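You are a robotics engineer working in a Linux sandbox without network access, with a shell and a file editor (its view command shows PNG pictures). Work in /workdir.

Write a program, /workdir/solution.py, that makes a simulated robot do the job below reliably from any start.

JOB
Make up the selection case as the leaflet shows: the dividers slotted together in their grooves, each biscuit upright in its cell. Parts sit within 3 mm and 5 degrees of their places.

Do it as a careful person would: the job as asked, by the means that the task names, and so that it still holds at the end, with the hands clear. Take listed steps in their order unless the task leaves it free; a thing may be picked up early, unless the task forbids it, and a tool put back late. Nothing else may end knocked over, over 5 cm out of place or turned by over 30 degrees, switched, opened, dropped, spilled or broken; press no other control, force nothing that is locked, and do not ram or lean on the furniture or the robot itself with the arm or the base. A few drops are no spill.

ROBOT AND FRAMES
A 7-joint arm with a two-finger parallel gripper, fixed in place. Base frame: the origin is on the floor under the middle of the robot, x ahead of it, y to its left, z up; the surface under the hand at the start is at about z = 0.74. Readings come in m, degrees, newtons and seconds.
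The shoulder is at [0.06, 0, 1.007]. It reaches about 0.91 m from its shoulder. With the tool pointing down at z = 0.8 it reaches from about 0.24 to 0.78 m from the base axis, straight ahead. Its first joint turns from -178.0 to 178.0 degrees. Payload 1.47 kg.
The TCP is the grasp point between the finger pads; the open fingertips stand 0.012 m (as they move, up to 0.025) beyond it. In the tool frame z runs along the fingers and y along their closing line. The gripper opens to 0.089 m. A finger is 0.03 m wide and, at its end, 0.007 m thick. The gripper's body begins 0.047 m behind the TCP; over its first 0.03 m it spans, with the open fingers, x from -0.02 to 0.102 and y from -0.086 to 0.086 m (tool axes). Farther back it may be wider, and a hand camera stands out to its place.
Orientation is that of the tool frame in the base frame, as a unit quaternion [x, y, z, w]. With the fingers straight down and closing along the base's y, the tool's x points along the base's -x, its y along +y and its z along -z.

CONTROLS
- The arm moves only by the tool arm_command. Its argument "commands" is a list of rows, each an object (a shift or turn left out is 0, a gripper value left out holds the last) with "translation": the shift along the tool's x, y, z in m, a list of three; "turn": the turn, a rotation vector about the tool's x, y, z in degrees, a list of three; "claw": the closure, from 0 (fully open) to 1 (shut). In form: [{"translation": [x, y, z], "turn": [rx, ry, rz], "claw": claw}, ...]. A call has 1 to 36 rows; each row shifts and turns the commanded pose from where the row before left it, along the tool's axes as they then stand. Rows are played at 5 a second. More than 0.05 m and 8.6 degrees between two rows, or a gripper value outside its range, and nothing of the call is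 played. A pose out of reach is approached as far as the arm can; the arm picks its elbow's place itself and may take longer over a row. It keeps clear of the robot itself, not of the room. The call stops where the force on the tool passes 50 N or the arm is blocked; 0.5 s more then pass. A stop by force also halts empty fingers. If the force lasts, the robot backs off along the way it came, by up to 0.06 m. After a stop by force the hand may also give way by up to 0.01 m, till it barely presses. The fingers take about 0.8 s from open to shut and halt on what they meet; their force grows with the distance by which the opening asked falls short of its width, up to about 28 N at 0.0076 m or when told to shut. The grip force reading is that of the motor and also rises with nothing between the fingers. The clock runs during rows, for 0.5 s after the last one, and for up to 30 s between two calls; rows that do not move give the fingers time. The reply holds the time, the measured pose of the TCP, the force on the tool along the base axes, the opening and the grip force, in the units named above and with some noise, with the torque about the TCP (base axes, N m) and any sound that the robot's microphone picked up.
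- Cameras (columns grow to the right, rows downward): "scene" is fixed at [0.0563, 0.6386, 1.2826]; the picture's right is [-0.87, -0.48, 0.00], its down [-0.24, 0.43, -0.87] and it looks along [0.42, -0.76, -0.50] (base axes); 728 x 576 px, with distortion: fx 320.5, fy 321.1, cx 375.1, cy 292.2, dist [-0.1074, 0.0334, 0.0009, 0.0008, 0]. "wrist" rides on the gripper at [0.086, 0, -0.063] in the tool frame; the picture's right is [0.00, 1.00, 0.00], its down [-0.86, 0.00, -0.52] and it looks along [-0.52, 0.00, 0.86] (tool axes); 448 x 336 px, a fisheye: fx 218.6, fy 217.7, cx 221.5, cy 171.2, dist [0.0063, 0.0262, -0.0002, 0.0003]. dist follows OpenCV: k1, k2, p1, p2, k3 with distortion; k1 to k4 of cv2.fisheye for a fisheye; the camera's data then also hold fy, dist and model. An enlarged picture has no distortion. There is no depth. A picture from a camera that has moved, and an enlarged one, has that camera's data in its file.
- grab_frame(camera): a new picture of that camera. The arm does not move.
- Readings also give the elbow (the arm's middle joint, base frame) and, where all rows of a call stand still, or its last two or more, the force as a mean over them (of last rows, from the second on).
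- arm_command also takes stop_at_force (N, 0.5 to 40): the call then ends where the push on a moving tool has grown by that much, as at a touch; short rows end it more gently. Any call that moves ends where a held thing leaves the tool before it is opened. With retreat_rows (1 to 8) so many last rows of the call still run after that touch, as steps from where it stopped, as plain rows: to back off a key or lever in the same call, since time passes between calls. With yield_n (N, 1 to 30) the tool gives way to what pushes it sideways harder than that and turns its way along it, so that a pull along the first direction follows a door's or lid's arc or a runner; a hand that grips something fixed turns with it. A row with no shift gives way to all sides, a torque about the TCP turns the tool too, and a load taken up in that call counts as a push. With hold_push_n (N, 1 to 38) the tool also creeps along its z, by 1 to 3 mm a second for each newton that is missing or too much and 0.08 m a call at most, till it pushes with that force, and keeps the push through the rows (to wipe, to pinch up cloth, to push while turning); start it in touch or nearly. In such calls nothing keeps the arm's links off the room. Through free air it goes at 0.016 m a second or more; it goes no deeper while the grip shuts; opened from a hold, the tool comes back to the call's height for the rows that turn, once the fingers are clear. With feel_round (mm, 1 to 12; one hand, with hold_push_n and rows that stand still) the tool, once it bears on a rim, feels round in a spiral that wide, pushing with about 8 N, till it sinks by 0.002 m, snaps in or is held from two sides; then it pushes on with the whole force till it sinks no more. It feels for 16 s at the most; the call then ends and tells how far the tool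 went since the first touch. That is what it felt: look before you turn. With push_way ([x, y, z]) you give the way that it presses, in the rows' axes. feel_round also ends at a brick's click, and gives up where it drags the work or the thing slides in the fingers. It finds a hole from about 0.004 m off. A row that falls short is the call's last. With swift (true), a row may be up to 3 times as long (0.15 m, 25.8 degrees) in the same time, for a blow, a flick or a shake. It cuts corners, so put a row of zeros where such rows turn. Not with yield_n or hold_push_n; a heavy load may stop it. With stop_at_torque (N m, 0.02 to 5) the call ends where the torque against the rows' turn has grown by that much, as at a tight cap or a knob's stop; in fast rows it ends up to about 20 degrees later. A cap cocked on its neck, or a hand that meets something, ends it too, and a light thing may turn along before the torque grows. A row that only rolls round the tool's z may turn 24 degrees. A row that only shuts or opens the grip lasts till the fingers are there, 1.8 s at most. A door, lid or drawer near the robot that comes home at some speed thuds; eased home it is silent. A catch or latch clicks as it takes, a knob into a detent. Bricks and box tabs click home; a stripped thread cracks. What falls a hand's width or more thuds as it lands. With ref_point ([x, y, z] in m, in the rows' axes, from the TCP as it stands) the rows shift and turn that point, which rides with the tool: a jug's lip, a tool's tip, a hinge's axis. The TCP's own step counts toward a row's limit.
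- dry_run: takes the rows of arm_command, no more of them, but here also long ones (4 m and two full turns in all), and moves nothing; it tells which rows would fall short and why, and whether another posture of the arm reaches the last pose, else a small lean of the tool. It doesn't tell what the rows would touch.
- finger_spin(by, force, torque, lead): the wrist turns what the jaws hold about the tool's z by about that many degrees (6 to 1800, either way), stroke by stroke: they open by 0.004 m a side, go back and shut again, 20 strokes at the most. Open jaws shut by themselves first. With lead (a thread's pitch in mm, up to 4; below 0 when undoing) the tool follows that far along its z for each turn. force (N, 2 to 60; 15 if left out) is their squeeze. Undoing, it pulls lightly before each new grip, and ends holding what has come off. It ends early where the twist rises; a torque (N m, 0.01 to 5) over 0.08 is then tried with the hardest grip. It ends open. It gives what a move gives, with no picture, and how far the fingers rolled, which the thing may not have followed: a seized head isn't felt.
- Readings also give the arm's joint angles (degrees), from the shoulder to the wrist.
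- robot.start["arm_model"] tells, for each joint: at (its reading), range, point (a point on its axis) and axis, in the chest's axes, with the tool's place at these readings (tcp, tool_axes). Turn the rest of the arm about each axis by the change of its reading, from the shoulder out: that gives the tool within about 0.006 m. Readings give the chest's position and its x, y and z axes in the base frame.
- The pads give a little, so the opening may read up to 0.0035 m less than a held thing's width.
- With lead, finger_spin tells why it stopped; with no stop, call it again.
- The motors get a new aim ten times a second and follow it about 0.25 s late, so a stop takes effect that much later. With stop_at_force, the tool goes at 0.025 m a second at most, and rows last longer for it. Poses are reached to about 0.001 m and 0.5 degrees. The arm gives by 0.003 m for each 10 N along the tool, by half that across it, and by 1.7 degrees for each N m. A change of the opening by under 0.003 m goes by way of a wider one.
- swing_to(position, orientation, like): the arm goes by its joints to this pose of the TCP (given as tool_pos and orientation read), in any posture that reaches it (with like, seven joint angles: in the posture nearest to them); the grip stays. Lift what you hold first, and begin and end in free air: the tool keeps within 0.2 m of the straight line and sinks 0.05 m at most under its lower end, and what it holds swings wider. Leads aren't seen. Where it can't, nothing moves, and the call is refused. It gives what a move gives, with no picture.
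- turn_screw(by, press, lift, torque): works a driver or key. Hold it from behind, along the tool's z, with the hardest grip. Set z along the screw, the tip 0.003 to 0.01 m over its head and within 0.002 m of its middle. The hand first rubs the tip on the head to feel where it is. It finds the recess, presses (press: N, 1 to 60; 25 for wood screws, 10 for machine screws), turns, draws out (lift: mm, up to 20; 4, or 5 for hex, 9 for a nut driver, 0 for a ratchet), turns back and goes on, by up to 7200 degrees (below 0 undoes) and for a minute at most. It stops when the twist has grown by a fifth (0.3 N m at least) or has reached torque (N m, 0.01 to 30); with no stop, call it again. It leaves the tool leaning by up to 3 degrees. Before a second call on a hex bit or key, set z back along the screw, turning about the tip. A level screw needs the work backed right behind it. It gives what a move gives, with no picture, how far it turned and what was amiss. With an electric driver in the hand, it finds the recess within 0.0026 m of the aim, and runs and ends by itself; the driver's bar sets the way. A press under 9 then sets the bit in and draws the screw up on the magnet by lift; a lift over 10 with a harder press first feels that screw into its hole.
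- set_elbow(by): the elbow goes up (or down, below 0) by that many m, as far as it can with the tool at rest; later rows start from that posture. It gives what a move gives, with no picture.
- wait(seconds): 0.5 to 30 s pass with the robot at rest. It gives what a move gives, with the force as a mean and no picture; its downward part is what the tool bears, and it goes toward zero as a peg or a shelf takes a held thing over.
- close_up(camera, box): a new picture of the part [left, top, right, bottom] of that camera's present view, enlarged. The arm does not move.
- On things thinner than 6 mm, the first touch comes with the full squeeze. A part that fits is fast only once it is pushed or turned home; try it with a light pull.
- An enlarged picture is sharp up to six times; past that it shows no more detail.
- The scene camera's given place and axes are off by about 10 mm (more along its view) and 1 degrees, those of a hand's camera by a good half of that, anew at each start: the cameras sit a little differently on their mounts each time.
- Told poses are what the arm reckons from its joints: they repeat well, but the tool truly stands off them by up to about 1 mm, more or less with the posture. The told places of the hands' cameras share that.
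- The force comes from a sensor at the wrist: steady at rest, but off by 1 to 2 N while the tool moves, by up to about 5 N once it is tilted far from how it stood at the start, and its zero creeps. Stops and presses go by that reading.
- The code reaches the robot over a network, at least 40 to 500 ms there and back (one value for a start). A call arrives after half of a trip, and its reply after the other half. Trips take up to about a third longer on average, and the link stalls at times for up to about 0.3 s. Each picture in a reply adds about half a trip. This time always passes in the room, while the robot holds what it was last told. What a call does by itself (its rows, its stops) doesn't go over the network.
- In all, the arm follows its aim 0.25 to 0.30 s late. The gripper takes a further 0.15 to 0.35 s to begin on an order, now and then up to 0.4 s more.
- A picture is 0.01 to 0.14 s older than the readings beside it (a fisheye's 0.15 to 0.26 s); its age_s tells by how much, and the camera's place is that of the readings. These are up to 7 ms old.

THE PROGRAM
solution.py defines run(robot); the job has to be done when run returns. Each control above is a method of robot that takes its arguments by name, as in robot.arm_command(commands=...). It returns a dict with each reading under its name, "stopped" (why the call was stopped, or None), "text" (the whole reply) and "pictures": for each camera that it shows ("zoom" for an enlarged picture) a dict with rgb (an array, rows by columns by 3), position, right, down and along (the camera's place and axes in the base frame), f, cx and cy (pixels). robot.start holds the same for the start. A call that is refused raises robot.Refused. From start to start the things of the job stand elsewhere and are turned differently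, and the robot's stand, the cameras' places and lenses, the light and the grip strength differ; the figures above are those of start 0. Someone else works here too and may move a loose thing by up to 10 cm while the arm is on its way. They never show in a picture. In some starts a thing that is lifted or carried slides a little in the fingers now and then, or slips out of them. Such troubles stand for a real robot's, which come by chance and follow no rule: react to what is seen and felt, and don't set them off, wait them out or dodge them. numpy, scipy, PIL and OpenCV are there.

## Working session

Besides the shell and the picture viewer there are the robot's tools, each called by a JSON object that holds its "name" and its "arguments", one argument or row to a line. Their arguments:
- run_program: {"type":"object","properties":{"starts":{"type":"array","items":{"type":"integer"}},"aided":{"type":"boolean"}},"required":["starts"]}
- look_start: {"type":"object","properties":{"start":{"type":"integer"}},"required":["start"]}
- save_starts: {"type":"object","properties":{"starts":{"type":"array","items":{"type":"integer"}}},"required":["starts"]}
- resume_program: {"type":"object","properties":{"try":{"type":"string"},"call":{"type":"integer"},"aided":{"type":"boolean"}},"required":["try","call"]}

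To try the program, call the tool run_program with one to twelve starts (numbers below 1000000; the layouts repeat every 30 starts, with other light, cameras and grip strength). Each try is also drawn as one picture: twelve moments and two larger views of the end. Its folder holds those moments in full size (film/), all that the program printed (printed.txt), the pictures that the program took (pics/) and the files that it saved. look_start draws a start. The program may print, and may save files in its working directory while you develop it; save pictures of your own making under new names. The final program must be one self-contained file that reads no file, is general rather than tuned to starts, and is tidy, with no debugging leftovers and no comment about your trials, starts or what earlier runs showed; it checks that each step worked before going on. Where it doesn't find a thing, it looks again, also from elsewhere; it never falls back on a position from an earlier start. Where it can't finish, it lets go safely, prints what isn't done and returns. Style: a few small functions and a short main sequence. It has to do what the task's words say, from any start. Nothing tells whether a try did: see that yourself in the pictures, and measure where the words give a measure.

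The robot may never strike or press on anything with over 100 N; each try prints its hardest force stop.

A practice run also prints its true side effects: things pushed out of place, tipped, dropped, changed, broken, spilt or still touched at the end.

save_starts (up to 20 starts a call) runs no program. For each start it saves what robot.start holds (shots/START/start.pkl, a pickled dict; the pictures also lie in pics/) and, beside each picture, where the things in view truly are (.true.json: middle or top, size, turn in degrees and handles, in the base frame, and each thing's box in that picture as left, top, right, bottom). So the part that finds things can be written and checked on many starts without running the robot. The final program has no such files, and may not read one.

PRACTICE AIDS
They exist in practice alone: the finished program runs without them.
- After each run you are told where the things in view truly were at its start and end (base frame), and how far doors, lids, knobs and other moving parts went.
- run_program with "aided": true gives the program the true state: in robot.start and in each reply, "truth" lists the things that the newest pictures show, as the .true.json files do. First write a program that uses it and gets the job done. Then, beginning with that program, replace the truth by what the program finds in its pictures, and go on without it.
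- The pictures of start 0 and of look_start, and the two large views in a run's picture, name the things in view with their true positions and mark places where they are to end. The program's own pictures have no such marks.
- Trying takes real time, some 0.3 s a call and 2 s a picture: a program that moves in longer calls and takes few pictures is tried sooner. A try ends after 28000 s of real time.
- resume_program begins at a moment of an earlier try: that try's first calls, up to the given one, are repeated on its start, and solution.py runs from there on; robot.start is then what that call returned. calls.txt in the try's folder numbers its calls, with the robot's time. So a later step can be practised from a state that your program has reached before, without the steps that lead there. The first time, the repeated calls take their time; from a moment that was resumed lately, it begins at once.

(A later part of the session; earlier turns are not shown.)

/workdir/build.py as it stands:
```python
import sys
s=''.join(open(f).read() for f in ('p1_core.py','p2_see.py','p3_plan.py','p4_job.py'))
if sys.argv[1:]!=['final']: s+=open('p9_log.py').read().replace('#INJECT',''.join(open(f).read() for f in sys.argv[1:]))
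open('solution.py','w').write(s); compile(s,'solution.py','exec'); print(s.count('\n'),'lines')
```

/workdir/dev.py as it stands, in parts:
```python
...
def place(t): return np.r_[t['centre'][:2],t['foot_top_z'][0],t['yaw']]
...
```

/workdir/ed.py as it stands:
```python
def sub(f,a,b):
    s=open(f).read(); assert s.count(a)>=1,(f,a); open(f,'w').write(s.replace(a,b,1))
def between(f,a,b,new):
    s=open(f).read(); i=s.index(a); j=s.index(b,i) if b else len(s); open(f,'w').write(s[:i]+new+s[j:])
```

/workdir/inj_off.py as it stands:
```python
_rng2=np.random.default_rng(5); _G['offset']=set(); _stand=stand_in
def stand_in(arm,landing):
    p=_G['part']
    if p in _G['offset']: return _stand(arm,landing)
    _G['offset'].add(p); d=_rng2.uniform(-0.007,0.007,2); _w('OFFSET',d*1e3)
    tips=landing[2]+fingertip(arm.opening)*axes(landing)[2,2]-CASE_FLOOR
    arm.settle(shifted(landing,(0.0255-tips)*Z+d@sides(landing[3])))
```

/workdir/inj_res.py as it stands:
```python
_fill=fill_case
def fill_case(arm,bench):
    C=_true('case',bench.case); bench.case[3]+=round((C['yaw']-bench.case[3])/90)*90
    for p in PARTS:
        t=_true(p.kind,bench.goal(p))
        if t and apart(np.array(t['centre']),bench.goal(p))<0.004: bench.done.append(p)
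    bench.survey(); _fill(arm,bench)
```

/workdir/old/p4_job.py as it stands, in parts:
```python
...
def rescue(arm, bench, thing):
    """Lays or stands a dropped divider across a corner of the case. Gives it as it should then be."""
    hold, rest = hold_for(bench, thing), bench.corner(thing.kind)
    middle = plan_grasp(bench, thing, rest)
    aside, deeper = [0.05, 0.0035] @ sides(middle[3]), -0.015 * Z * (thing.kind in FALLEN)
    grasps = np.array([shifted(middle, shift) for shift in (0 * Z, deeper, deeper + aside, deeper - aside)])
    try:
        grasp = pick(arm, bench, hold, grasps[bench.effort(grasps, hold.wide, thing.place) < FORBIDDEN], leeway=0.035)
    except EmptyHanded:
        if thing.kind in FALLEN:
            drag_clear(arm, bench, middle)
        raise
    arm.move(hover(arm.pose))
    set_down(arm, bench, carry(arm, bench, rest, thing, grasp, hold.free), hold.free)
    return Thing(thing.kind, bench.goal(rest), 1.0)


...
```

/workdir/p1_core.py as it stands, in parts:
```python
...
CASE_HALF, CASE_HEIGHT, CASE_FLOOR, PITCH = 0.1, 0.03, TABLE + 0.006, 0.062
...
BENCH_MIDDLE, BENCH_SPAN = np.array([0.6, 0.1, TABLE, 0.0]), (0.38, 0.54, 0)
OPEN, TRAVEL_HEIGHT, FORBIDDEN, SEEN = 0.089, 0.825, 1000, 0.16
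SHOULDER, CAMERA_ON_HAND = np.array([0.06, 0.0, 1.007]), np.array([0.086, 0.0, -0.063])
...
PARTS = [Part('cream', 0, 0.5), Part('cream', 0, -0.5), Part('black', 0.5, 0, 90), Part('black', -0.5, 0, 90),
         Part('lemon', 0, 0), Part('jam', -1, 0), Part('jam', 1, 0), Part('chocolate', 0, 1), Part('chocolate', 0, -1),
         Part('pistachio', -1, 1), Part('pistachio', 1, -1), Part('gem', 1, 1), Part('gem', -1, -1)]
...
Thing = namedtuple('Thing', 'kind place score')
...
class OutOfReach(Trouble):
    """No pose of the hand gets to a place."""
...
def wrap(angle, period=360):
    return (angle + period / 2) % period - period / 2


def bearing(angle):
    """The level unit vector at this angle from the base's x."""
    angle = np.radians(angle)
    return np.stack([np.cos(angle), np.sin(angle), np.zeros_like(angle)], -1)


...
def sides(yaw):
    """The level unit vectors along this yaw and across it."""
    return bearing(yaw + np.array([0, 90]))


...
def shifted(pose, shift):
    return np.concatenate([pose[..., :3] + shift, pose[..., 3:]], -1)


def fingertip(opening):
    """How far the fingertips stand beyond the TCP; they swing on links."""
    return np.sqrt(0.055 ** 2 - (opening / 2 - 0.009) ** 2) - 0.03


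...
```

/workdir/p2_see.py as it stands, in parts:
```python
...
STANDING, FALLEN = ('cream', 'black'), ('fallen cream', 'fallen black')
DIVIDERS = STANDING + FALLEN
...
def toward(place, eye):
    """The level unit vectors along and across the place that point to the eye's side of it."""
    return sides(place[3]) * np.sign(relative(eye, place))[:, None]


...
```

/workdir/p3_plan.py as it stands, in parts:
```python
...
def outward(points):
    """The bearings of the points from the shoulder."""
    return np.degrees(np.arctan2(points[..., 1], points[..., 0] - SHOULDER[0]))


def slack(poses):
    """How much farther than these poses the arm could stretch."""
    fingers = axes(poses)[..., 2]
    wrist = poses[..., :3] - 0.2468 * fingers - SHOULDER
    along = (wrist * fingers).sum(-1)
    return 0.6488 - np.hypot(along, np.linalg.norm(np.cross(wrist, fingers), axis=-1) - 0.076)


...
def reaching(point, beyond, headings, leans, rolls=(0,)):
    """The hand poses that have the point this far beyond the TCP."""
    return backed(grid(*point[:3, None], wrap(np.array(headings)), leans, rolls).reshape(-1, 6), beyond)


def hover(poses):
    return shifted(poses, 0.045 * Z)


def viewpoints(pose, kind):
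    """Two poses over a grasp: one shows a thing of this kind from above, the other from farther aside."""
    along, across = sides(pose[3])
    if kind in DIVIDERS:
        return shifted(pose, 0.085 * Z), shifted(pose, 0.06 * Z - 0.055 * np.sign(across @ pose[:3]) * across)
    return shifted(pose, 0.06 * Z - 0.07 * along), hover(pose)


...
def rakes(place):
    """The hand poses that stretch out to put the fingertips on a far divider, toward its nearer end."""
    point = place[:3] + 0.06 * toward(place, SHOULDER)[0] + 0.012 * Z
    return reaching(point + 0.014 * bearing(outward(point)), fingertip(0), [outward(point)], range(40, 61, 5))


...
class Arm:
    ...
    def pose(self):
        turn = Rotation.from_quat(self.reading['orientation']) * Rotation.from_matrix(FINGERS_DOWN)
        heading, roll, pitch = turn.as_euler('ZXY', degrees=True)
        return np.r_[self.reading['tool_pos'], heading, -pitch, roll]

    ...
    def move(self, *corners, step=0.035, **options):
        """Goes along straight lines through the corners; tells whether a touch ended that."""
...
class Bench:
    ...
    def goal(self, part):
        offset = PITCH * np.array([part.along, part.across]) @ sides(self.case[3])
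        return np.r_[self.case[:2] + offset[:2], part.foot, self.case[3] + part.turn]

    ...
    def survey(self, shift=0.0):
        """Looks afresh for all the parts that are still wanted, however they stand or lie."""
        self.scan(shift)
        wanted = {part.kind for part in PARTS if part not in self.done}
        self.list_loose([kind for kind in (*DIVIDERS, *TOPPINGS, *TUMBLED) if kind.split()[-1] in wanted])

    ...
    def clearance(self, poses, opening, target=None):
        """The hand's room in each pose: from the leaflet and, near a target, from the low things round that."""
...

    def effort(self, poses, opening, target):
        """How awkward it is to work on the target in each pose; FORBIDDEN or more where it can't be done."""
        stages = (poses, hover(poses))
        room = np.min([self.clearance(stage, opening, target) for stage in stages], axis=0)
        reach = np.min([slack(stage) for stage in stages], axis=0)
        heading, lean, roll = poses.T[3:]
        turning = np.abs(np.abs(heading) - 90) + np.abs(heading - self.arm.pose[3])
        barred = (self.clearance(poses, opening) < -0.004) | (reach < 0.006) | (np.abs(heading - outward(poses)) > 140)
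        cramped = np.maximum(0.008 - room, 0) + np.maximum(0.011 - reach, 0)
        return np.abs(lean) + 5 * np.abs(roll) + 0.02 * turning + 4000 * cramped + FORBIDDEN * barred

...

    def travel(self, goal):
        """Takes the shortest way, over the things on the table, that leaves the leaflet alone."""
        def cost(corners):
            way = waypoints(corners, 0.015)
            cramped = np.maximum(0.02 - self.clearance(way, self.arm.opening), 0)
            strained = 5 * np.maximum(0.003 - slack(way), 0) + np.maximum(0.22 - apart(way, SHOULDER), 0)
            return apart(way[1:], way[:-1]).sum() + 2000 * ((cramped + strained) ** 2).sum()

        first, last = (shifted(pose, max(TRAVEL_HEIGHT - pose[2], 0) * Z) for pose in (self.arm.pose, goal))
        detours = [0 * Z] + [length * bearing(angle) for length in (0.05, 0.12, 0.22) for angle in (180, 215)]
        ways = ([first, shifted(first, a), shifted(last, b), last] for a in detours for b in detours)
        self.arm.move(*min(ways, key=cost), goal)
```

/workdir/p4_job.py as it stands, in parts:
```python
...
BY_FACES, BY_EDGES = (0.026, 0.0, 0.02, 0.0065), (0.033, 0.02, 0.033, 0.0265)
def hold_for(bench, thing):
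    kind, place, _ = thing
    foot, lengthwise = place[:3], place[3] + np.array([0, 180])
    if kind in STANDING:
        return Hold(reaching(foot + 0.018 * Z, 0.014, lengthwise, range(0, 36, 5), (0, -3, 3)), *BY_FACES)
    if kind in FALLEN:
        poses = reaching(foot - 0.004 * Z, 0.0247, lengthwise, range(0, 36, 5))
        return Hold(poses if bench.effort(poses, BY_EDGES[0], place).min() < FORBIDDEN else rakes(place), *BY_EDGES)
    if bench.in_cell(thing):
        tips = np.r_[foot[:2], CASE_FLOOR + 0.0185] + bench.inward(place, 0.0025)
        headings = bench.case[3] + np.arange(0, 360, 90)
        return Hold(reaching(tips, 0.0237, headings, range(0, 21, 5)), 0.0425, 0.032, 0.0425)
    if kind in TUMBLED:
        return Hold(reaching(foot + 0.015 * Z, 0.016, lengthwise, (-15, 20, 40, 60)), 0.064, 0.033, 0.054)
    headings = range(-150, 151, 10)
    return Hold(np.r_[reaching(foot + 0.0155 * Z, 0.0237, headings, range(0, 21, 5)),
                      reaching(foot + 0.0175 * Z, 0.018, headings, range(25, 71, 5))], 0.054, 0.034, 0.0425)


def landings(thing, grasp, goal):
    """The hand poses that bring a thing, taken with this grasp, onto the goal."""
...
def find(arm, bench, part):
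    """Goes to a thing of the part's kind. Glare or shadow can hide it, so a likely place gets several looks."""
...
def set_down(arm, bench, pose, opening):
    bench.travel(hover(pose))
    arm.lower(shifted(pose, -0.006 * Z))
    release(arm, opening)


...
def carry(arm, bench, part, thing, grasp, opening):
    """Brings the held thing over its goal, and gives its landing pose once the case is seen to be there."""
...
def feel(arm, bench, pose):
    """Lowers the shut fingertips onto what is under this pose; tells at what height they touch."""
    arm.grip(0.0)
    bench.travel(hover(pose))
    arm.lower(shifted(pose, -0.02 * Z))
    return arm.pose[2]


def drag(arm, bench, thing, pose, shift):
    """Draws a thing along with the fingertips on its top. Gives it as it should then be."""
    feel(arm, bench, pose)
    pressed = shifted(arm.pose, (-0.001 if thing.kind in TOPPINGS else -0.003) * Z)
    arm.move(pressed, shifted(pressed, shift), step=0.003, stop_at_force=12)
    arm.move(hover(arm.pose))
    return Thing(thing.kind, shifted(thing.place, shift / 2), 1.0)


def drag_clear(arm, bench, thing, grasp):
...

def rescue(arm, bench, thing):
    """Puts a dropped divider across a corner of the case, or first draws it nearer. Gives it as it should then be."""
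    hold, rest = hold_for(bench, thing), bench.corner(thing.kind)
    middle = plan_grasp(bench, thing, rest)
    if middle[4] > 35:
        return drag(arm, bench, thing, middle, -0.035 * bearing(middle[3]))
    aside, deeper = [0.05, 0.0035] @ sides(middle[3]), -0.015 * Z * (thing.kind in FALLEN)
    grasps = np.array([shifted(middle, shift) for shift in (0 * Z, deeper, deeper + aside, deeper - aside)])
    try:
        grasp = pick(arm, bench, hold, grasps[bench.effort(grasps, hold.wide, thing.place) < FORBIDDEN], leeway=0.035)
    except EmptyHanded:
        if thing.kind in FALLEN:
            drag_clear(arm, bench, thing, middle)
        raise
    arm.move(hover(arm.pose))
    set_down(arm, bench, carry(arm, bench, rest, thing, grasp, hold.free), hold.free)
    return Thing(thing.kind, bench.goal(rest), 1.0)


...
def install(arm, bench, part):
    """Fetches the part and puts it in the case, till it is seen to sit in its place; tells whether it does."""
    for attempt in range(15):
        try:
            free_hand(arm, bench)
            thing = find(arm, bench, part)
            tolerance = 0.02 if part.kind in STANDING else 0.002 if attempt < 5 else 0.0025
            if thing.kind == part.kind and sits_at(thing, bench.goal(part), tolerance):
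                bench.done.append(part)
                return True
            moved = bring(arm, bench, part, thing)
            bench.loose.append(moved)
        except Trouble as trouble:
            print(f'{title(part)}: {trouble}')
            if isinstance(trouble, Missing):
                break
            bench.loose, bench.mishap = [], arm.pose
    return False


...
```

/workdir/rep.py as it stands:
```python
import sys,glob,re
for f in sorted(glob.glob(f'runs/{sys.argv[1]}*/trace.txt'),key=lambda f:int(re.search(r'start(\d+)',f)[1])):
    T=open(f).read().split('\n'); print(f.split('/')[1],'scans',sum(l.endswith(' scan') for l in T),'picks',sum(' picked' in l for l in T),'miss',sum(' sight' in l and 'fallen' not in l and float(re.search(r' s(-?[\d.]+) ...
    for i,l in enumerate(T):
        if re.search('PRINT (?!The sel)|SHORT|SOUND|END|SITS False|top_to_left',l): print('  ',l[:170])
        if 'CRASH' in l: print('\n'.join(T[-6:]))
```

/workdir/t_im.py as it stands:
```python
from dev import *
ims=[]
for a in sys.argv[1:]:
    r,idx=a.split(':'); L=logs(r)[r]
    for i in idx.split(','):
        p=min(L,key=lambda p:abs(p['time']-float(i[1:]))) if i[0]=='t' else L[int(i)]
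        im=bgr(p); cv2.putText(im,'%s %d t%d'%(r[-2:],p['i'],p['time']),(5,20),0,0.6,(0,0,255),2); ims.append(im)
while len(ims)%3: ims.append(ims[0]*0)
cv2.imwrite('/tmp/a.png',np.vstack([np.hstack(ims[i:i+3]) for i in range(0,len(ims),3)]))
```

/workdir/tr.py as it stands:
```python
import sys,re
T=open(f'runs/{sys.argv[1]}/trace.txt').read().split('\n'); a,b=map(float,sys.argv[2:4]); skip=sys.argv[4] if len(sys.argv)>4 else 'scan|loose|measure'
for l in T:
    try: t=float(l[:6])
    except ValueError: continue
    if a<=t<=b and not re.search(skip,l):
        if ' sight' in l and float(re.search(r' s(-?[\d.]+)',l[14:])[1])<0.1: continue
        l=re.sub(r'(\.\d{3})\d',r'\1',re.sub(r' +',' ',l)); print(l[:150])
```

View /tmp/a.png

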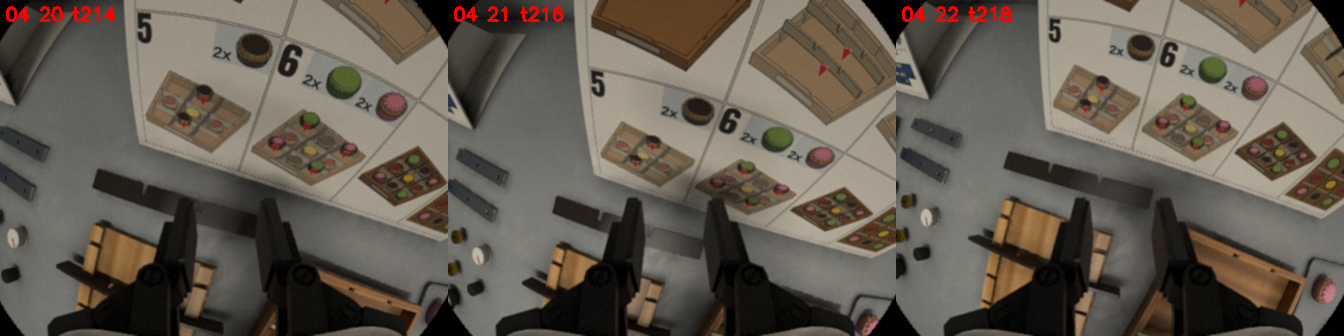

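```bash
cd /workdir && python3 - <<'E'
from ed import *
sub('p3_plan.py','''    if kind in DIVIDERS:
        return shifted(pose, 0.085''','''    if kind in DIVIDERS and pose[4] < RAKING_LEAN:
        return shifted(pose, 0.085''')
sub('p3_plan.py','''    point = place[:3] + 0.06 * toward(place, SHOULDER)[0] + 0.012 * Z
    return reaching(point + 0.014 * bearing(outward(point)), fingertip(0), [outward(point)], range(40, 61, 5))
''','''    point = place[:3] + 0.06 * toward(place, SHOULDER)[0] + 0.014 * bearing(outward(place)) + 0.012 * Z
    return reaching(point, fingertip(0), [outward(point)], range(RAKING_LEAN, 61, 5))
''')
sub('p1_core.py','OPEN, TRAVEL_HEIGHT, FORBIDDEN, SEEN = 0.089, 0.825, 1000, 0.16','OPEN, TRAVEL_HEIGHT, RAKING_LEAN, FORBIDDEN, SEEN = 0.089, 0.825, 40, 1000, 0.16')
sub('p4_job.py','if middle[4] > 35:','if middle[4] >= RAKING_LEAN:')
sub('p4_job.py','0.0247, lengthwise, range(0, 36, 5))','0.0247, lengthwise, range(0, RAKING_LEAN, 5))')
E
python3 build.py inj_res.py inj_off.py
```

```text
1225 lines
```

{"name": "resume_program", "arguments": {
  "try": "033_start104",
  "call": 73,
  "aided": true
}}

```text
start 104: the program ran to its end; ended at 1583 s after 821 calls; force stops 0; side effects: none; picture: runs/035_start104/film.png
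truly, at the start (base frame, m): selection case middle [0.693, 0.096, 0.755], turned -97.0 degrees; cream divider middle [0.627, 0.319, 0.76], turned -88.0 degrees; cream divider middle [0.667, 0.32, 0.76], turned -88.0 degrees; black divider middle [0.707, 0.322, 0.76], turned -88.0 degrees; black divider middle [0.747, 0.323, 0.76], turned -88.0 degrees; iced gem middle [0.899, -0.18, 0.754], turned 89.0 degrees; chocolate cup middle [0.611, -0.14, 0.757], turned 105.0 degrees; pistachio macaron middle [0.865, -0.248, 0.754], turned 30.0 degrees; jam drop middle [0.47, 0.022, 0.754], turned 151.0 degrees; lemon round middle [0.693, -0.162, 0.757], turned -96.0 degrees; jam drop middle [0.458, -0.051, 0.754], turned 10.0 degrees; pistachio macaron middle [0.499, -0.253, 0.754], turned -156.0 degrees; chocolate cup middle [0.509, 0.136, 0.754], turned -12.0 degrees; iced gem middle [0.766, -0.082, 0.757], turned 26.0 degrees
truly, at the end (base frame, m): selection case middle [0.693, 0.097, 0.755], turned -97.0 degrees; cream divider middle [0.662, 0.1, 0.758], turned -97.0 degrees; cream divider middle [0.724, 0.093, 0.758], turned -97.0 degrees; black divider middle [0.689, 0.066, 0.758], turned 174.0 degrees; black divider middle [0.696, 0.128, 0.758], turned 174.0 degrees; iced gem middle [0.899, -0.18, 0.754], turned 89.0 degrees; chocolate cup middle [0.611, -0.14, 0.757], turned 105.0 degrees; pistachio macaron middle [0.865, -0.248, 0.754], turned 30.0 degrees; jam drop middle [0.47, 0.022, 0.754], turned 151.0 degrees; lemon round middle [0.693, -0.162, 0.757], turned -96.0 degrees; jam drop middle [0.458, -0.051, 0.754], turned 10.0 degrees; pistachio macaron middle [0.499, -0.253, 0.754], turned -156.0 degrees; chocolate cup middle [0.509, 0.136, 0.754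], turned -12.0 degrees; iced gem middle [0.766, -0.082, 0.757], turned 26.0 degrees; baking tray middle [0.693, -0.152, 0.744], turned -90.0 degrees
```

```bash
cd /workdir && python3 rep.py 035 | cut -c1-150; python3 tr.py 035_start104 160 420 'scan|measure|loose' | head -40
```

```text
035_start104 scans 17 picks 7 miss 97
    221.5   top_to_left [ 0.8159  0.3194  0.74   93.925 ] 0.42 {'tilt': 90, 'foot_top_z': [0.74, 0.744]}
    275.6   top_to_left [ 0.7813  0.3093  0.748  93.85  ] 0.41 {'tilt': 90, 'foot_top_z': [0.74, 0.744]}
    292.2   top_to_left [ 0.7787  0.3062  0.74   91.15  ] 0.38 {'tilt': 90, 'foot_top_z': [0.74, 0.744]}
    308.1   top_to_left [ 0.7757  0.3036  0.74   90.025 ] 0.38 {'tilt': 90, 'foot_top_z': [0.74, 0.744]}
    332.1   top_to_left [ 0.7727  0.3023  0.74   88.875 ] 0.39 {'tilt': 90, 'foot_top_z': [0.74, 0.744]}
    357.6   top_to_left [ 0.7687  0.2999  0.74   88.175 ] 0.27 {'tilt': 90, 'foot_top_z': [0.74, 0.744]}
    383.1   top_to_left [ 0.7646  0.2951  0.74   86.725 ] 0.41 {'tilt': 90, 'foot_top_z': [0.74, 0.744]}
    414.4 PRINT black divider for place (0.5, 0): the hand cannot get there
    492.6   top_to_left [ 0.7659  0.291   0.753  87.125 ] 0.28 {'tilt': 90, 'foot_top_z': [0.74, 0.744]}
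    531.5 PRINT black divider for place (-0.5, 0): stopped in row 5: the held thing left the tool; the commanded pose is now the measured one
    612.9   top_to_left [ 0.7648  0.2912  0.7504 83.8   ] 0.23 {'tilt': 90, 'foot_top_z': [0.74, 0.744]}
    659.3 SHORT time_s: 659.3
    659.3 PRINT black divider for place (-0.5, 0): the arm fell short of its aim
    699.7   top_to_left [ 0.7675  0.2912  0.748  87.575 ] 0.4 {'tilt': 90, 'foot_top_z': [0.74, 0.744]}
    733.2 PRINT black divider for place (-0.5, 0): the hand cannot get there
    824.5 PRINT black divider for place (-0.5, 0): the fingers did not get hold of it
    906.3 PRINT black divider for place (-0.5, 0): the fingers did not get hold of it
    988.7 PRINT black divider for place (-0.5, 0): the fingers did not get hold of it
   1074.2 PRINT black divider for place (-0.5, 0): the fingers did not get hold of it
   1157.6 PRINT black divider for place (-0.5, 0): the fingers did not get hold of it
   1243.9 PRINT black divider for place (-0.5, 0): the fingers did not get hold of it
   1293.2   top_to_left [ 0.768   0.2942  0.7464 87.975 ] 0.41 {'tilt': 90, 'foot_top_z': [0.74, 0.744]}
   1321.0 PRINT black divider for place (-0.5, 0): the hand cannot get there
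   1409.7 PRINT black divider for place (-0.5, 0): the fingers did not get hold of it
   1454.0   top_to_left [ 0.7692  0.2938  0.7432 88.175 ] 0.43 {'tilt': 90, 'foot_top_z': [0.74, 0.744]}
   1477.9   top_to_left [ 0.7596  0.2873  0.7416 83.7   ] 0.41 {'tilt': 90, 'foot_top_z': [0.74, 0.744]}
   1526.3   top_to_left [  0.6371   0.0526   0.77   129.4   ] 0.42 {'tilt': 90, 'foot_top_z': [0.77, 0.774]}
   1578.8 PRINT Stopped: the biscuits cannot go in without the dividers
   1582.9 PRINT Not done: black divider for place (-0.5, 0), lemon biscuit for place (0, 0), jam biscuit for place (-1, 0), jam biscuit for place (1, 
   1582.9 END [  0.3   0.8   0.3   0.8 259.  268.  215.9 250.  126.6 412.1 321.3 111.6 278.7] tilt 0.0 cpu 238
 166.5 INSTALL ('black', 0.5, 0, 90, 0.746)
 221.5 sight 20 fallen black [ 0.815 0.319 0.74 93.925 ] s0.42 err [-0.1 -2.6 0. ] dyaw -0.1 tilt 90
 221.5 top_to_left [ 0.815 0.319 0.74 93.925 ] 0.42 {'tilt': 90, 'foot_top_z': [0.74, 0.744]}
 221.5 RESCUE
 221.5 DRAG
 229.2 lower [ 0.2 0. 22. ] [-0.5, 0.1, 0.8]
 275.6 sight 31 fallen black [ 0.781 0.309 0.748 93.85 ] s0.41 err [-2.7 -0.7 8. ] dyaw -0.1 tilt 90
 275.6 top_to_left [ 0.781 0.309 0.748 93.85 ] 0.41 {'tilt': 90, 'foot_top_z': [0.74, 0.744]}
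 275.6 RESCUE
 275.6 DRAG
 283.7 lower [ 0.8 0.1 13.9] [0.3, 0.2, 0.3]
 292.2 sight 32 fallen black [ 0.778 0.306 0.74 91.15 ] s0.38 err [-0.3 -1.8 0. ] dyaw -0.9 tilt 90
 292.2 top_to_left [ 0.778 0.306 0.74 91.15 ] 0.38 {'tilt': 90, 'foot_top_z': [0.74, 0.744]}
 292.2 RESCUE
 292.2 DRAG
 299.8 lower [ 0.9 0.2 21.9] [-0.2, 0.0, 0.2]
 308.1 sight 33 fallen black [ 0.775 0.303 0.74 90.025 ] s0.38 err [ 0.7 -2.4 0. ] dyaw -1.0 tilt 90
 308.1 top_to_left [ 0.775 0.303 0.74 90.025 ] 0.38 {'tilt': 90, 'foot_top_z': [0.74, 0.744]}
 308.1 RESCUE
 308.1 DRAG
 315.8 lower [ 0.3 0.1 21.9] [-0.1, 0.0, 0.6]
 324.9 UNWIND [ 0.5 -0.1 1.02 18.9 40.08 0.09] [-24.4, -24.3, 3.8, 144.0, 46.7, 36.6, -72.0]
 332.1 sight 34 black [ 0.762 0.294 0.74 89.475 ] s0.12 err [-9.4 -8.8 0. ] dyaw 0.5 tilt 90
 332.1 sight 34 fallen black [ 0.772 0.302 0.74 88.875 ] s0.39 err [ 0.7 -0.7 0. ] dyaw -0.1 tilt 90
 332.1 top_to_left [ 0.772 0.302 0.74 88.875 ] 0.39 {'tilt': 90, 'foot_top_z': [0.74, 0.744]}
 332.1 RESCUE
 332.1 DRAG
 341.3 lower [ 0.3 0.5 22. ] [0.0, 0.1, 0.4]
 350.4 UNWIND [ 0.5 -0.1 1.02 19.02 40.03 0.43] [-23.7, -24.5, 3.1, 144.0, 46.1, 37.0, -71.5]
 357.6 sight 35 black [ 0.758 0.292 0.74 88.275 ] s0.10 err [-10.9 -8.4 0. ] dyaw 0.3 tilt 90
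 357.6 sight 35 fallen black [ 0.768 0.299 0.74 88.175 ] s0.27 err [-0.3 -1.1 0. ] dyaw 0.2 tilt 90
 357.6 top_to_left [ 0.768 0.299 0.74 88.175 ] 0.27 {'tilt': 90, 'foot_top_z': [0.74, 0.744]}
 357.6 RESCUE
 357.6 DRAG
 366.8 lower [ 1.5 0.2 21.8] [-0.4, 0.0, 0.7]
 375.8 UNWIND [ 0.5 -0.1 1.02 18.64 39.82 0.1 ] [-28.0, -24.1, 7.3, 143.4, 47.9, 37.5, -72.3]
 383.1 sight 36 fallen black [ 0.764 0.295 0.74 86.725 ] s0.41 err [ 0.6 -0.9 0. ] dyaw -0.3 tilt 90
 383.1 top_to_left [ 0.764 0.295 0.74 86.725 ] 0.41 {'tilt': 90, 'foot_top_z': [0.74, 0.744]}
 383.1 RESCUE
 388.9 lower [ -0.5 -11. 19.4] [-0.3, 0.0, 0.7]
```

```bash
cd /workdir && python3 tr.py 035_start104 384 830 'scan|measure|loose|\[ 0\.[56]|\[ 0\.70| -0\.[123].. 0\.7' | head -50;  python3 tr.py 035_start104 1290 1330 'scan|measure|loose'; python3 t_im.py 035_start104:t492,t810,t812
```

```text
 388.9 lower [ -0.5 -11. 19.4] [-0.3, 0.0, 0.7]
 400.2 lower [ -0.5 -21.7 41.1] [0.1, -0.4, 0.0]
 408.4 lower [ -1.1 -15.9 26.8] [-0.1, 0.4, 0.8]
 412.9 picked [ 0.764 0.217 0.77 86.736 30.018 0.035] 0.024 10.4
 414.4 PRINT black divider for place (0.5, 0): the hand cannot get there
 414.4 SET_DOWN
 419.9 lower [-0.2 -0.1 5.9] [-0.3, 0.0, 0.8]
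 465.5 lower [ 0.2 -0.1 -0.3] [-0.3, -0.1, 0.5]
 480.8 lower [0.5 0.2 2.5] [0.9, 0.0, 0.3]
 488.4 SITS True black [1. 0.4 0. ] s0.37
 488.4 INSTALL ('black', -0.5, 0, 90, 0.746)
 492.6 sight 50 black [ 0.754 0.287 0.748 85.3 ] s0.11 err [-13.8 -8.9 8. ] dyaw -1.7 tilt 90
 492.6 sight 50 fallen black [ 0.765 0.291 0.753 87.125 ] s0.28 err [-2.1 -5. 13. ] dyaw 0.1 tilt 90
 492.6 top_to_left [ 0.765 0.291 0.753 87.125 ] 0.28 {'tilt': 90, 'foot_top_z': [0.74, 0.744]}
 492.6 RESCUE
 502.1 lower [ 0.3 -4.9 7.6] [0.0, 0.2, 0.9]
 512.4 lower [ -1.3 -21.7 32. ] [-0.4, 0.1, 0.8]
 525.2 lower [ 0.2 -8.9 14.9] [-0.1, 0.1, 0.5]
 529.9 STOP stopped in row 5: the held thing left the tool; the commanded pose is now the me [0.766, 0.216, 0.794] 0.02
 566.8 sight 58 black [ 0.755 0.285 0.748 86.25 ] s0.15 err [-13.7 -9.7 8. ] dyaw -1.8 tilt 90
 570.2 sight 60 black [ 0.755 0.283 0.748 85.8 ] s0.14 err [-13.8 -11.6 8. ] dyaw -2.2 tilt 90
 573.2 sight 61 black [ 0.756 0.284 0.748 86.55 ] s0.14 err [-12.7 -10.6 8. ] dyaw -1.4 tilt 90
 575.0 sight 62 black [ 0.755 0.290 0.748 86.05 ] s0.13 err [-13.6 -4.6 8. ] dyaw -1.9 tilt 90
 576.7 sight 63 black [ 0.756 0.295 0.748 86.25 ] s0.18 err [-12.7 0.5 8. ] dyaw -1.8 tilt 90
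 578.5 tri 64 black [ 0.758 0.308 0.778 85.65 ] s0.09 err [-10.2 13.8 38.7] dyaw -2.4 tilt 90
 612.9 sight 70 black [ 0.754 0.286 0.748 86. ] s0.12 err [-14.7 -8.1 8. ] dyaw -2.0 tilt 90
 612.9 sight 70 fallen black [ 0.764 0.291 0.750 83.8 ] s0.23 err [-4.2 -3.8 10.4] dyaw -4.2 tilt 90
 612.9 top_to_left [ 0.764 0.291 0.750 83.8 ] 0.23 {'tilt': 90, 'foot_top_z': [0.74, 0.744]}
 612.9 RESCUE
 622.2 lower [-0.1 -3.3 8.1] [-0.8, 0.2, 0.3]
 632.9 lower [ -1.1 -10.1 23. ] [-0.8, -0.1, 0.8]
 645.2 lower [-1. -9.1 19.9] [-0.7, -0.1, 0.7]
 650.7 DRAG_CLEAR
 657.4 lower [-0. -0.2 27.8] [-0.2, 0.0, 0.2]
 659.3 SHORT time_s: 659.3
 659.3 PRINT black divider for place (-0.5, 0): the arm fell short of its aim
 699.7 sight 78 black [ 0.755 0.285 0.748 85.9 ] s0.13 err [-13.4 -9.2 8. ] dyaw -2.1 tilt 90
 699.7 sight 78 fallen black [ 0.767 0.291 0.748 87.575 ] s0.40 err [-1.5 -3.8 8. ] dyaw -0.4 tilt 90
 699.7 top_to_left [ 0.767 0.291 0.748 87.575 ] 0.4 {'tilt': 90, 'foot_top_z': [0.74, 0.744]}
 699.7 RESCUE
 707.5 lower [ 0.4 -8.1 12.7] [-0.4, 0.3, 0.7]
 718.8 lower [ -0.8 -24.8 36.6] [-0.5, 0.2, 0.6]
 727.6 lower [ 0.2 -13.4 20. ] [-0.3, 0.7, 0.9]
 731.8 picked [ 0.767 0.213 0.769 87.670 35.053 -0.113] 0.024 10.8
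 733.2 PRINT black divider for place (-0.5, 0): the hand cannot get there
 733.2 SET_DOWN
 738.7 lower [0. 0.1 5.9] [-0.4, 0.4, 0.5]
 776.2 sight 86 black [ 0.756 0.285 0.748 87.05 ] s0.17 err [-13.5 -9.2 8. ] dyaw -0.9 tilt 90
 778.0 tri 87 black [ 0.756 0.278 0.774 87.35 ] s0.12 err [-13.8 -17. 34.8] dyaw -0.6 tilt 90
 779.9 sight 88 black [ 0.755 0.291 0.748 86.65 ] s0.13 err [-14.1 -4. 8. ] dyaw -1.4 tilt 90
1293.2 sight 166 fallen black [ 0.768 0.294 0.746 87.975 ] s0.41 err [-2. -0.8 6.4] dyaw -0.0 tilt 90
1293.2 top_to_left [ 0.768 0.294 0.746 87.975 ] 0.41 {'tilt': 90, 'foot_top_z': [0.74, 0.744]}
1293.2 RESCUE
1302.6 lower [ 0.5 -8.8 14.2] [-0.9, -0.4, 0.7]
1315.0 lower [ -0.2 -14.4 21.2] [-0.7, -0.7, 1.1]
1319.5 picked [ 0.768 0.214 0.769 87.794 34.920 0.013] 0.024 11.1
1321.0 PRINT black divider for place (-0.5, 0): the hand cannot get there
1321.0 SET_DOWN
1326.7 lower [0. 0.5 6.1] [-0.5, -0.3, 0.7]
```

View /tmp/a.png

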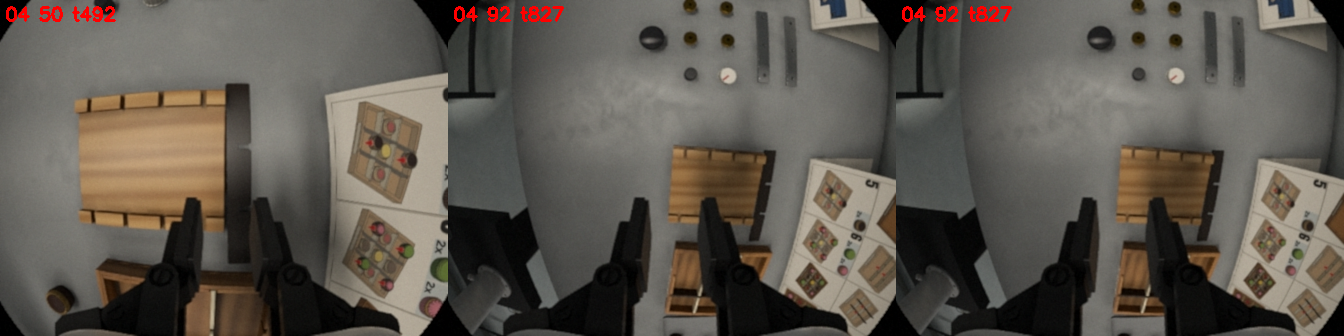

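```bash
cd /workdir && python3 - <<'E'
from ed import *
sub('p4_job.py','''    arm.move(hover(arm.pose))
    set_down(arm, bench, carry(''','''    arm.move(hover(arm.pose))
    if not bench.can_work(landings(thing, grasp, bench.goal(rest)), hold.free, bench.goal(rest)).any():
        rest = rest._replace(turn=rest.turn + 180)  # from there it is turned round with a better grasp
    set_down(arm, bench, carry(''')
sub('p4_job.py','grasps[bench.effort(grasps, hold.wide, thing.place) < FORBIDDEN]','grasps[bench.can_work(grasps, hold.wide)]')
sub('p4_job.py','bench.can_work(landings(thing, grasp, bench.goal(rest)), hold.free, bench.goal(rest))','bench.can_work(landings(thing, grasp, bench.goal(rest)), hold.free)')
sub('p4_job.py','bench.effort(poses, BY_EDGES[0], place).min() < FORBIDDEN','bench.can_work(poses, BY_EDGES[0]).any()')
sub('p4_job.py','for attempt in range(15)','for attempt in range(20)')
between('p3_plan.py','    def effort(','    def travel(','''    def can_work(self, poses, opening):
        """Which of the poses the arm can take without touching the leaflet."""
        untwisted = np.abs(poses[:, 3] - outward(poses)) <= 140
        return (self.clearance(poses, opening) > -0.004) & (working_slack(poses) > 0.006) & untwisted

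    def effort(self, poses, opening, target):
        """How awkward it is to work on the target in each pose; FORBIDDEN or more where it can't be done."""
        room = np.minimum(self.clearance(poses, opening, target), self.clearance(hover(poses), opening, target))
        cramped = np.maximum(0.008 - room, 0) + np.maximum(0.01 - working_slack(poses), 0)
        heading, lean, roll = poses.T[3:]
        turning = np.abs(np.abs(heading) - 90) + np.abs(heading - self.arm.pose[3])
        barred = ~self.can_work(poses, opening)
        return np.abs(lean) + 5 * np.abs(roll) + 0.02 * turning + 4000 * cramped + FORBIDDEN * barred

    def choose(self, poses, opening, target, extra=0):
        if not self.can_work(poses, opening).any():
            raise OutOfReach('the hand cannot get there')
        return poses[(self.effort(poses, opening, target) + extra).argmin()]

''')
sub('p3_plan.py','''def viewpoints(''','''def working_slack(poses):
    return np.minimum(slack(poses), slack(hover(poses)))


def viewpoints(''')
E
python3 build.py inj_res.py inj_off.py
```

```text
1233 lines
```

{"name": "resume_program", "arguments": {
  "try": "033_start102",
  "call": 108,
  "aided": true
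}}

```text
start 102: the program ran to its end; ended at 866 s after 465 calls; force stops 0; side effects: none; picture: runs/036_start102/film.png
truly, at the start (base frame, m): selection case middle [0.599, 0.097, 0.755], turned -88.0 degrees; cream divider middle [0.424, 0.343, 0.76], turned -82.0 degrees; cream divider middle [0.463, 0.348, 0.76], turned -82.0 degrees; black divider middle [0.503, 0.353, 0.76], turned -82.0 degrees; black divider middle [0.543, 0.359, 0.76], turned -82.0 degrees; iced gem middle [0.805, -0.103, 0.754], turned -165.0 degrees; chocolate cup middle [0.399, -0.135, 0.754], turned 112.0 degrees; pistachio macaron middle [0.662, -0.188, 0.757], turned 149.0 degrees; jam drop middle [0.52, -0.222, 0.757], turned -159.0 degrees; lemon round middle [0.373, 0.013, 0.754], turned -126.0 degrees; jam drop middle [0.59, -0.116, 0.757], turned 84.0 degrees; pistachio macaron middle [0.524, -0.302, 0.754], turned -30.0 degrees; chocolate cup middle [0.385, 0.093, 0.754], turned -22.0 degrees; iced gem middle [0.516, -0.118, 0.757], turned 149.0 degrees; divider rack middle [0.483, 0.351, 0.748], turned -82.0 degrees; fuse cap middle [0.528, 0.511, 0.751], turned 90.0 degrees
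truly, at the end (base frame, m): selection case middle [0.599, 0.098, 0.755], turned -88.0 degrees; cream divider middle [0.568, 0.097, 0.758], turned -88.0 degrees; cream divider middle [0.63, 0.099, 0.758], turned -88.0 degrees; black divider middle [0.598, 0.128, 0.758], turned 2.0 degrees; black divider middle [0.6, 0.067, 0.758], turned 2.0 degrees; iced gem middle [0.534, 0.156, 0.759], turned -95.0 degrees; chocolate cup middle [0.662, 0.1, 0.759], turned 115.0 degrees; pistachio macaron middle [0.659, 0.162, 0.759], turned 148.0 degrees; jam drop middle [0.601, 0.036, 0.759], turned -158.0 degrees; lemon round middle [0.598, 0.098, 0.759], turned -122.0 degrees; jam drop middle [0.597, 0.161, 0.759], turned 81.0 degrees; pistachio macaron middle [0.54, 0.034, 0.759], turned 40.0 degrees; chocolate cup middle [0.537, 0.095, 0.759], turned 52.0 degrees; iced gem middle [0.663, 0.038, 0.759], turned -125.0 degrees; baking tray middle [0.593, -0.152, 0.744], turned -90.0 degrees
```

```bash
cd /workdir && grep -E "OFFSET|SITS|PRINT|END" runs/036_start102/trace.txt | cut -c1-120 | sed 's/  */ /g'
```

```text
 241.8 OFFSET [4.27 4.3112]
 251.2 SITS False lemon [-4.3 -5.6 0.1] s0.52
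 263.2 PRINT lemon biscuit for place (0, 0): the fingers did not get hold of it
 290.1 SITS False lemon [-4.2 -2.2 0.7] s0.49
 315.2 SITS True lemon [-0.3 -0.3 -0.7] s0.52
 335.8 OFFSET [ 0.2146 -2.9988]
 347.1 SITS False jam [ 1. 2.6 -1.8] s0.40
 376.3 SITS True jam [-1.9 0. 1. ] s0.46
 396.6 OFFSET [-6.245 -1.6328]
 404.5 SITS False jam [6.4 0.8 0.9] s0.41
 429.3 SITS True jam [-0.2 -0.5 0.8] s0.40
 450.8 OFFSET [-1.2814 -6.3661]
 461.8 SITS False chocolate [1.9 5.9 0.1] s0.62
 488.8 SITS True chocolate [-0.1 0.6 -0.3] s0.57
 511.1 OFFSET [-6.3174 6.9885]
 520.0 SITS False chocolate [ 6.4 -5.9 0.7] s0.53
 531.9 PRINT chocolate biscuit for place (0, -1): the fingers did not get hold of it
 554.5 SITS False chocolate [ 7.1 -4.1 -0.9] s0.51
 566.6 PRINT chocolate biscuit for place (0, -1): the fingers did not get hold of it
 589.4 SITS False chocolate [ 6.4 -0.6 0.2] s0.51
 615.3 SITS True chocolate [ 0.2 -0.1 0.9] s0.57
 635.3 OFFSET [ 2.1332 -3.7169]
 645.7 SITS False pistachio [-0.8 3.2 -0.5] s0.43
 673.0 SITS True pistachio [0.8 0.2 1.6] s0.36
 696.0 OFFSET [-0.9107 6.6386]
 707.2 SITS False pistachio [ 0.9 -6.7 1. ] s0.36
 731.8 SITS True pistachio [-0.2 0.6 0.4] s0.40
 752.4 OFFSET [5.5675 4.8192]
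 761.9 SITS False gem [-5.7 -5.9 -0.2] s0.39
 773.7 PRINT gem biscuit for place (1, 1): the fingers did not get hold of it
 793.1 SITS False gem [-5.8 -2.8 -0.7] s0.33
 817.5 SITS True gem [ 0.1 -0.2 0.2] s0.36
 839.9 OFFSET [-1.5063 -0.0977]
 849.0 SITS True gem [ 1.3 -0.9 -0.4] s0.36
 859.2 SITS True lemon [-0.7 -0.2 0. ] s0.47
 859.2 SITS True jam [-1.3 0.2 0. ] s0.41
 859.2 SITS True jam [ 0. -0.2 0. ] s0.34
 859.2 SITS True chocolate [-0. 1.1 0. ] s0.46
 859.2 SITS True chocolate [0.2 0.2 0. ] s0.47
 859.2 SITS True pistachio [-0.2 0.2 0. ] s0.36
 859.2 SITS True pistachio [-0.2 0.3 0. ] s0.34
 859.2 SITS True gem [-0.4 0.2 0. ] s0.24
 859.2 SITS True gem [ 1.3 -0.3 0. ] s0.31
 865.8 PRINT The selection case is made up.
 865.8 END [0.1 0.1 0.1 1. 1. 1.1 0.2 1.1 0.8 0.2 0.8 0.2 2. ] tilt 0.0 cpu 63
```

```bash
cd /workdir && python3 - <<'E'
from ed import *
between('p4_job.py','def drag(','def rescue(','''def drag(arm, bench, pose, shift):
    """Draws what is under this pose along, with the fingertips on it."""
    feel(arm, bench, pose)
    pressed = shifted(arm.pose, -0.003 * Z)
    arm.move(pressed, shifted(pressed, shift), step=0.003, stop_at_force=12)
    arm.move(hover(arm.pose))


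def drag_clear(arm, bench, grasp):
    """Feels which side of a fallen divider is blocked, and draws it the other way."""
    away = min(np.outer([0.02, -0.02], sides(grasp[3])[1]), key=lambda side: feel(arm, bench, shifted(grasp, side)))
    drag(arm, bench, grasp, 0.8 * away)


def get_case_in_reach(arm, bench):
    """Draws the case a little nearer if the arm does not reach all the places in it."""
    holds = [hold_for(bench, Thing(part.kind, bench.goal(part), 1.0)) for part in PARTS]
    spare = min(working_slack(hold.poses).max() for hold in holds)
    if spare < 0.01:
        yaw = wrap(bench.case[3], 90)
        floor = np.r_[bench.case[:2], CASE_FLOOR] - 0.075 * bearing(yaw)
        drag(arm, bench, reaching(floor, fingertip(0), [yaw + 90], [0])[0], (spare - 0.025) * bearing(yaw))
        bench.survey()


''')
sub('p4_job.py','drag_clear(arm, bench, thing, middle)','drag_clear(arm, bench, middle)')
sub('p4_job.py','''        return drag(arm, bench, thing, middle, -0.035 * bearing(middle[3]))
''','''        drag(arm, bench, middle, -0.035 * bearing(middle[3]))
        raise OutOfReach('it had to be drawn nearer first')
''')
sub('p4_job.py','"""Puts a dropped divider across a corner of the case, or first draws it nearer. Gives it as it should then be."""','''"""Lays or stands a dropped divider across a corner of the case. Gives it as it should then be."""''')
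sub('p4_job.py','''            thing = find(arm, bench, part)
''','''            if part.kind in STANDING:
                get_case_in_reach(arm, bench)
            thing = find(arm, bench, part)
''')
sub('p4_job.py','0.002 if attempt < 5 else 0.0025','0.0021 if attempt < 8 else 0.0026')
E
cat > inj_far.py <<'E'
_ready=get_ready
def get_ready(arm,bench):
    _ready(arm,bench); yaw=wrap(bench.case[3],90)
    drag(arm,bench,reaching(np.r_[bench.case[:2],CASE_FLOOR]-0.075*bearing(yaw),fingertip(0),[yaw+90],[0])[0],0.03*bearing(yaw)); bench.survey()
E
python3 build.py inj_far.py inj_off.py
```

```text
1243 lines
```

{"name": "run_program", "arguments": {
  "starts": [198],
  "aided": true
}}

```text
start 198: the program ran to its end; ended at 2416 s after 1404 calls; force stops 0; side effects: none; picture: runs/037_start198/film.png
truly, at the start (base frame, m): selection case middle [0.732, 0.205, 0.755], turned -2.0 degrees; cream divider middle [0.504, 0.418, 0.76], turned -61.0 degrees; cream divider middle [0.539, 0.438, 0.76], turned -61.0 degrees; black divider middle [0.574, 0.458, 0.76], turned -61.0 degrees; black divider middle [0.609, 0.477, 0.76], turned -61.0 degrees; iced gem middle [0.67, -0.129, 0.757], turned 1.0 degrees; chocolate cup middle [0.687, 0.013, 0.757], turned -65.0 degrees; pistachio macaron middle [0.462, -0.101, 0.754], turned 55.0 degrees; jam drop middle [0.487, -0.185, 0.754], turned -81.0 degrees; lemon round middle [0.732, -0.055, 0.757], turned 64.0 degrees; jam drop middle [0.667, -0.187, 0.754], turned 81.0 degrees; pistachio macaron middle [0.451, 0.059, 0.754], turned 164.0 degrees; chocolate cup middle [0.466, 0.187, 0.754], turned -15.0 degrees; iced gem middle [0.766, 0.018, 0.757], turned 26.0 degrees; baking tray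 middle [0.693, -0.052, 0.744], turned -90.0 degrees
truly, at the end (base frame, m): selection case middle [0.74, 0.205, 0.755], turned -2.0 degrees; cream divider middle [0.742, 0.236, 0.758], turned 178.0 degrees; cream divider middle [0.739, 0.174, 0.758], turned -2.0 degrees; black divider middle [0.771, 0.204, 0.758], turned 88.0 degrees; black divider middle [0.71, 0.206, 0.758], turned -92.0 degrees; iced gem middle [0.805, 0.265, 0.759], turned 90.0 degrees; chocolate cup middle [0.756, 0.258, 0.765], turned 78.0 degrees; pistachio macaron middle [0.802, 0.14, 0.759], turned 145.0 degrees; jam drop middle [0.804, 0.203, 0.759], turned 8.0 degrees; lemon round middle [0.741, 0.206, 0.759], turned 144.0 degrees; jam drop middle [0.679, 0.207, 0.759], turned 76.0 degrees; pistachio macaron middle [0.682, 0.269, 0.759], turned 165.0 degrees; chocolate cup middle [0.739, 0.143, 0.759], turned -14.0 degrees; iced gem middle [0.678, 0.146, 0.759], turned 25.0 degrees; baking tray middle [0.693, -0.052, 0.744], turned -90.0 degrees
```

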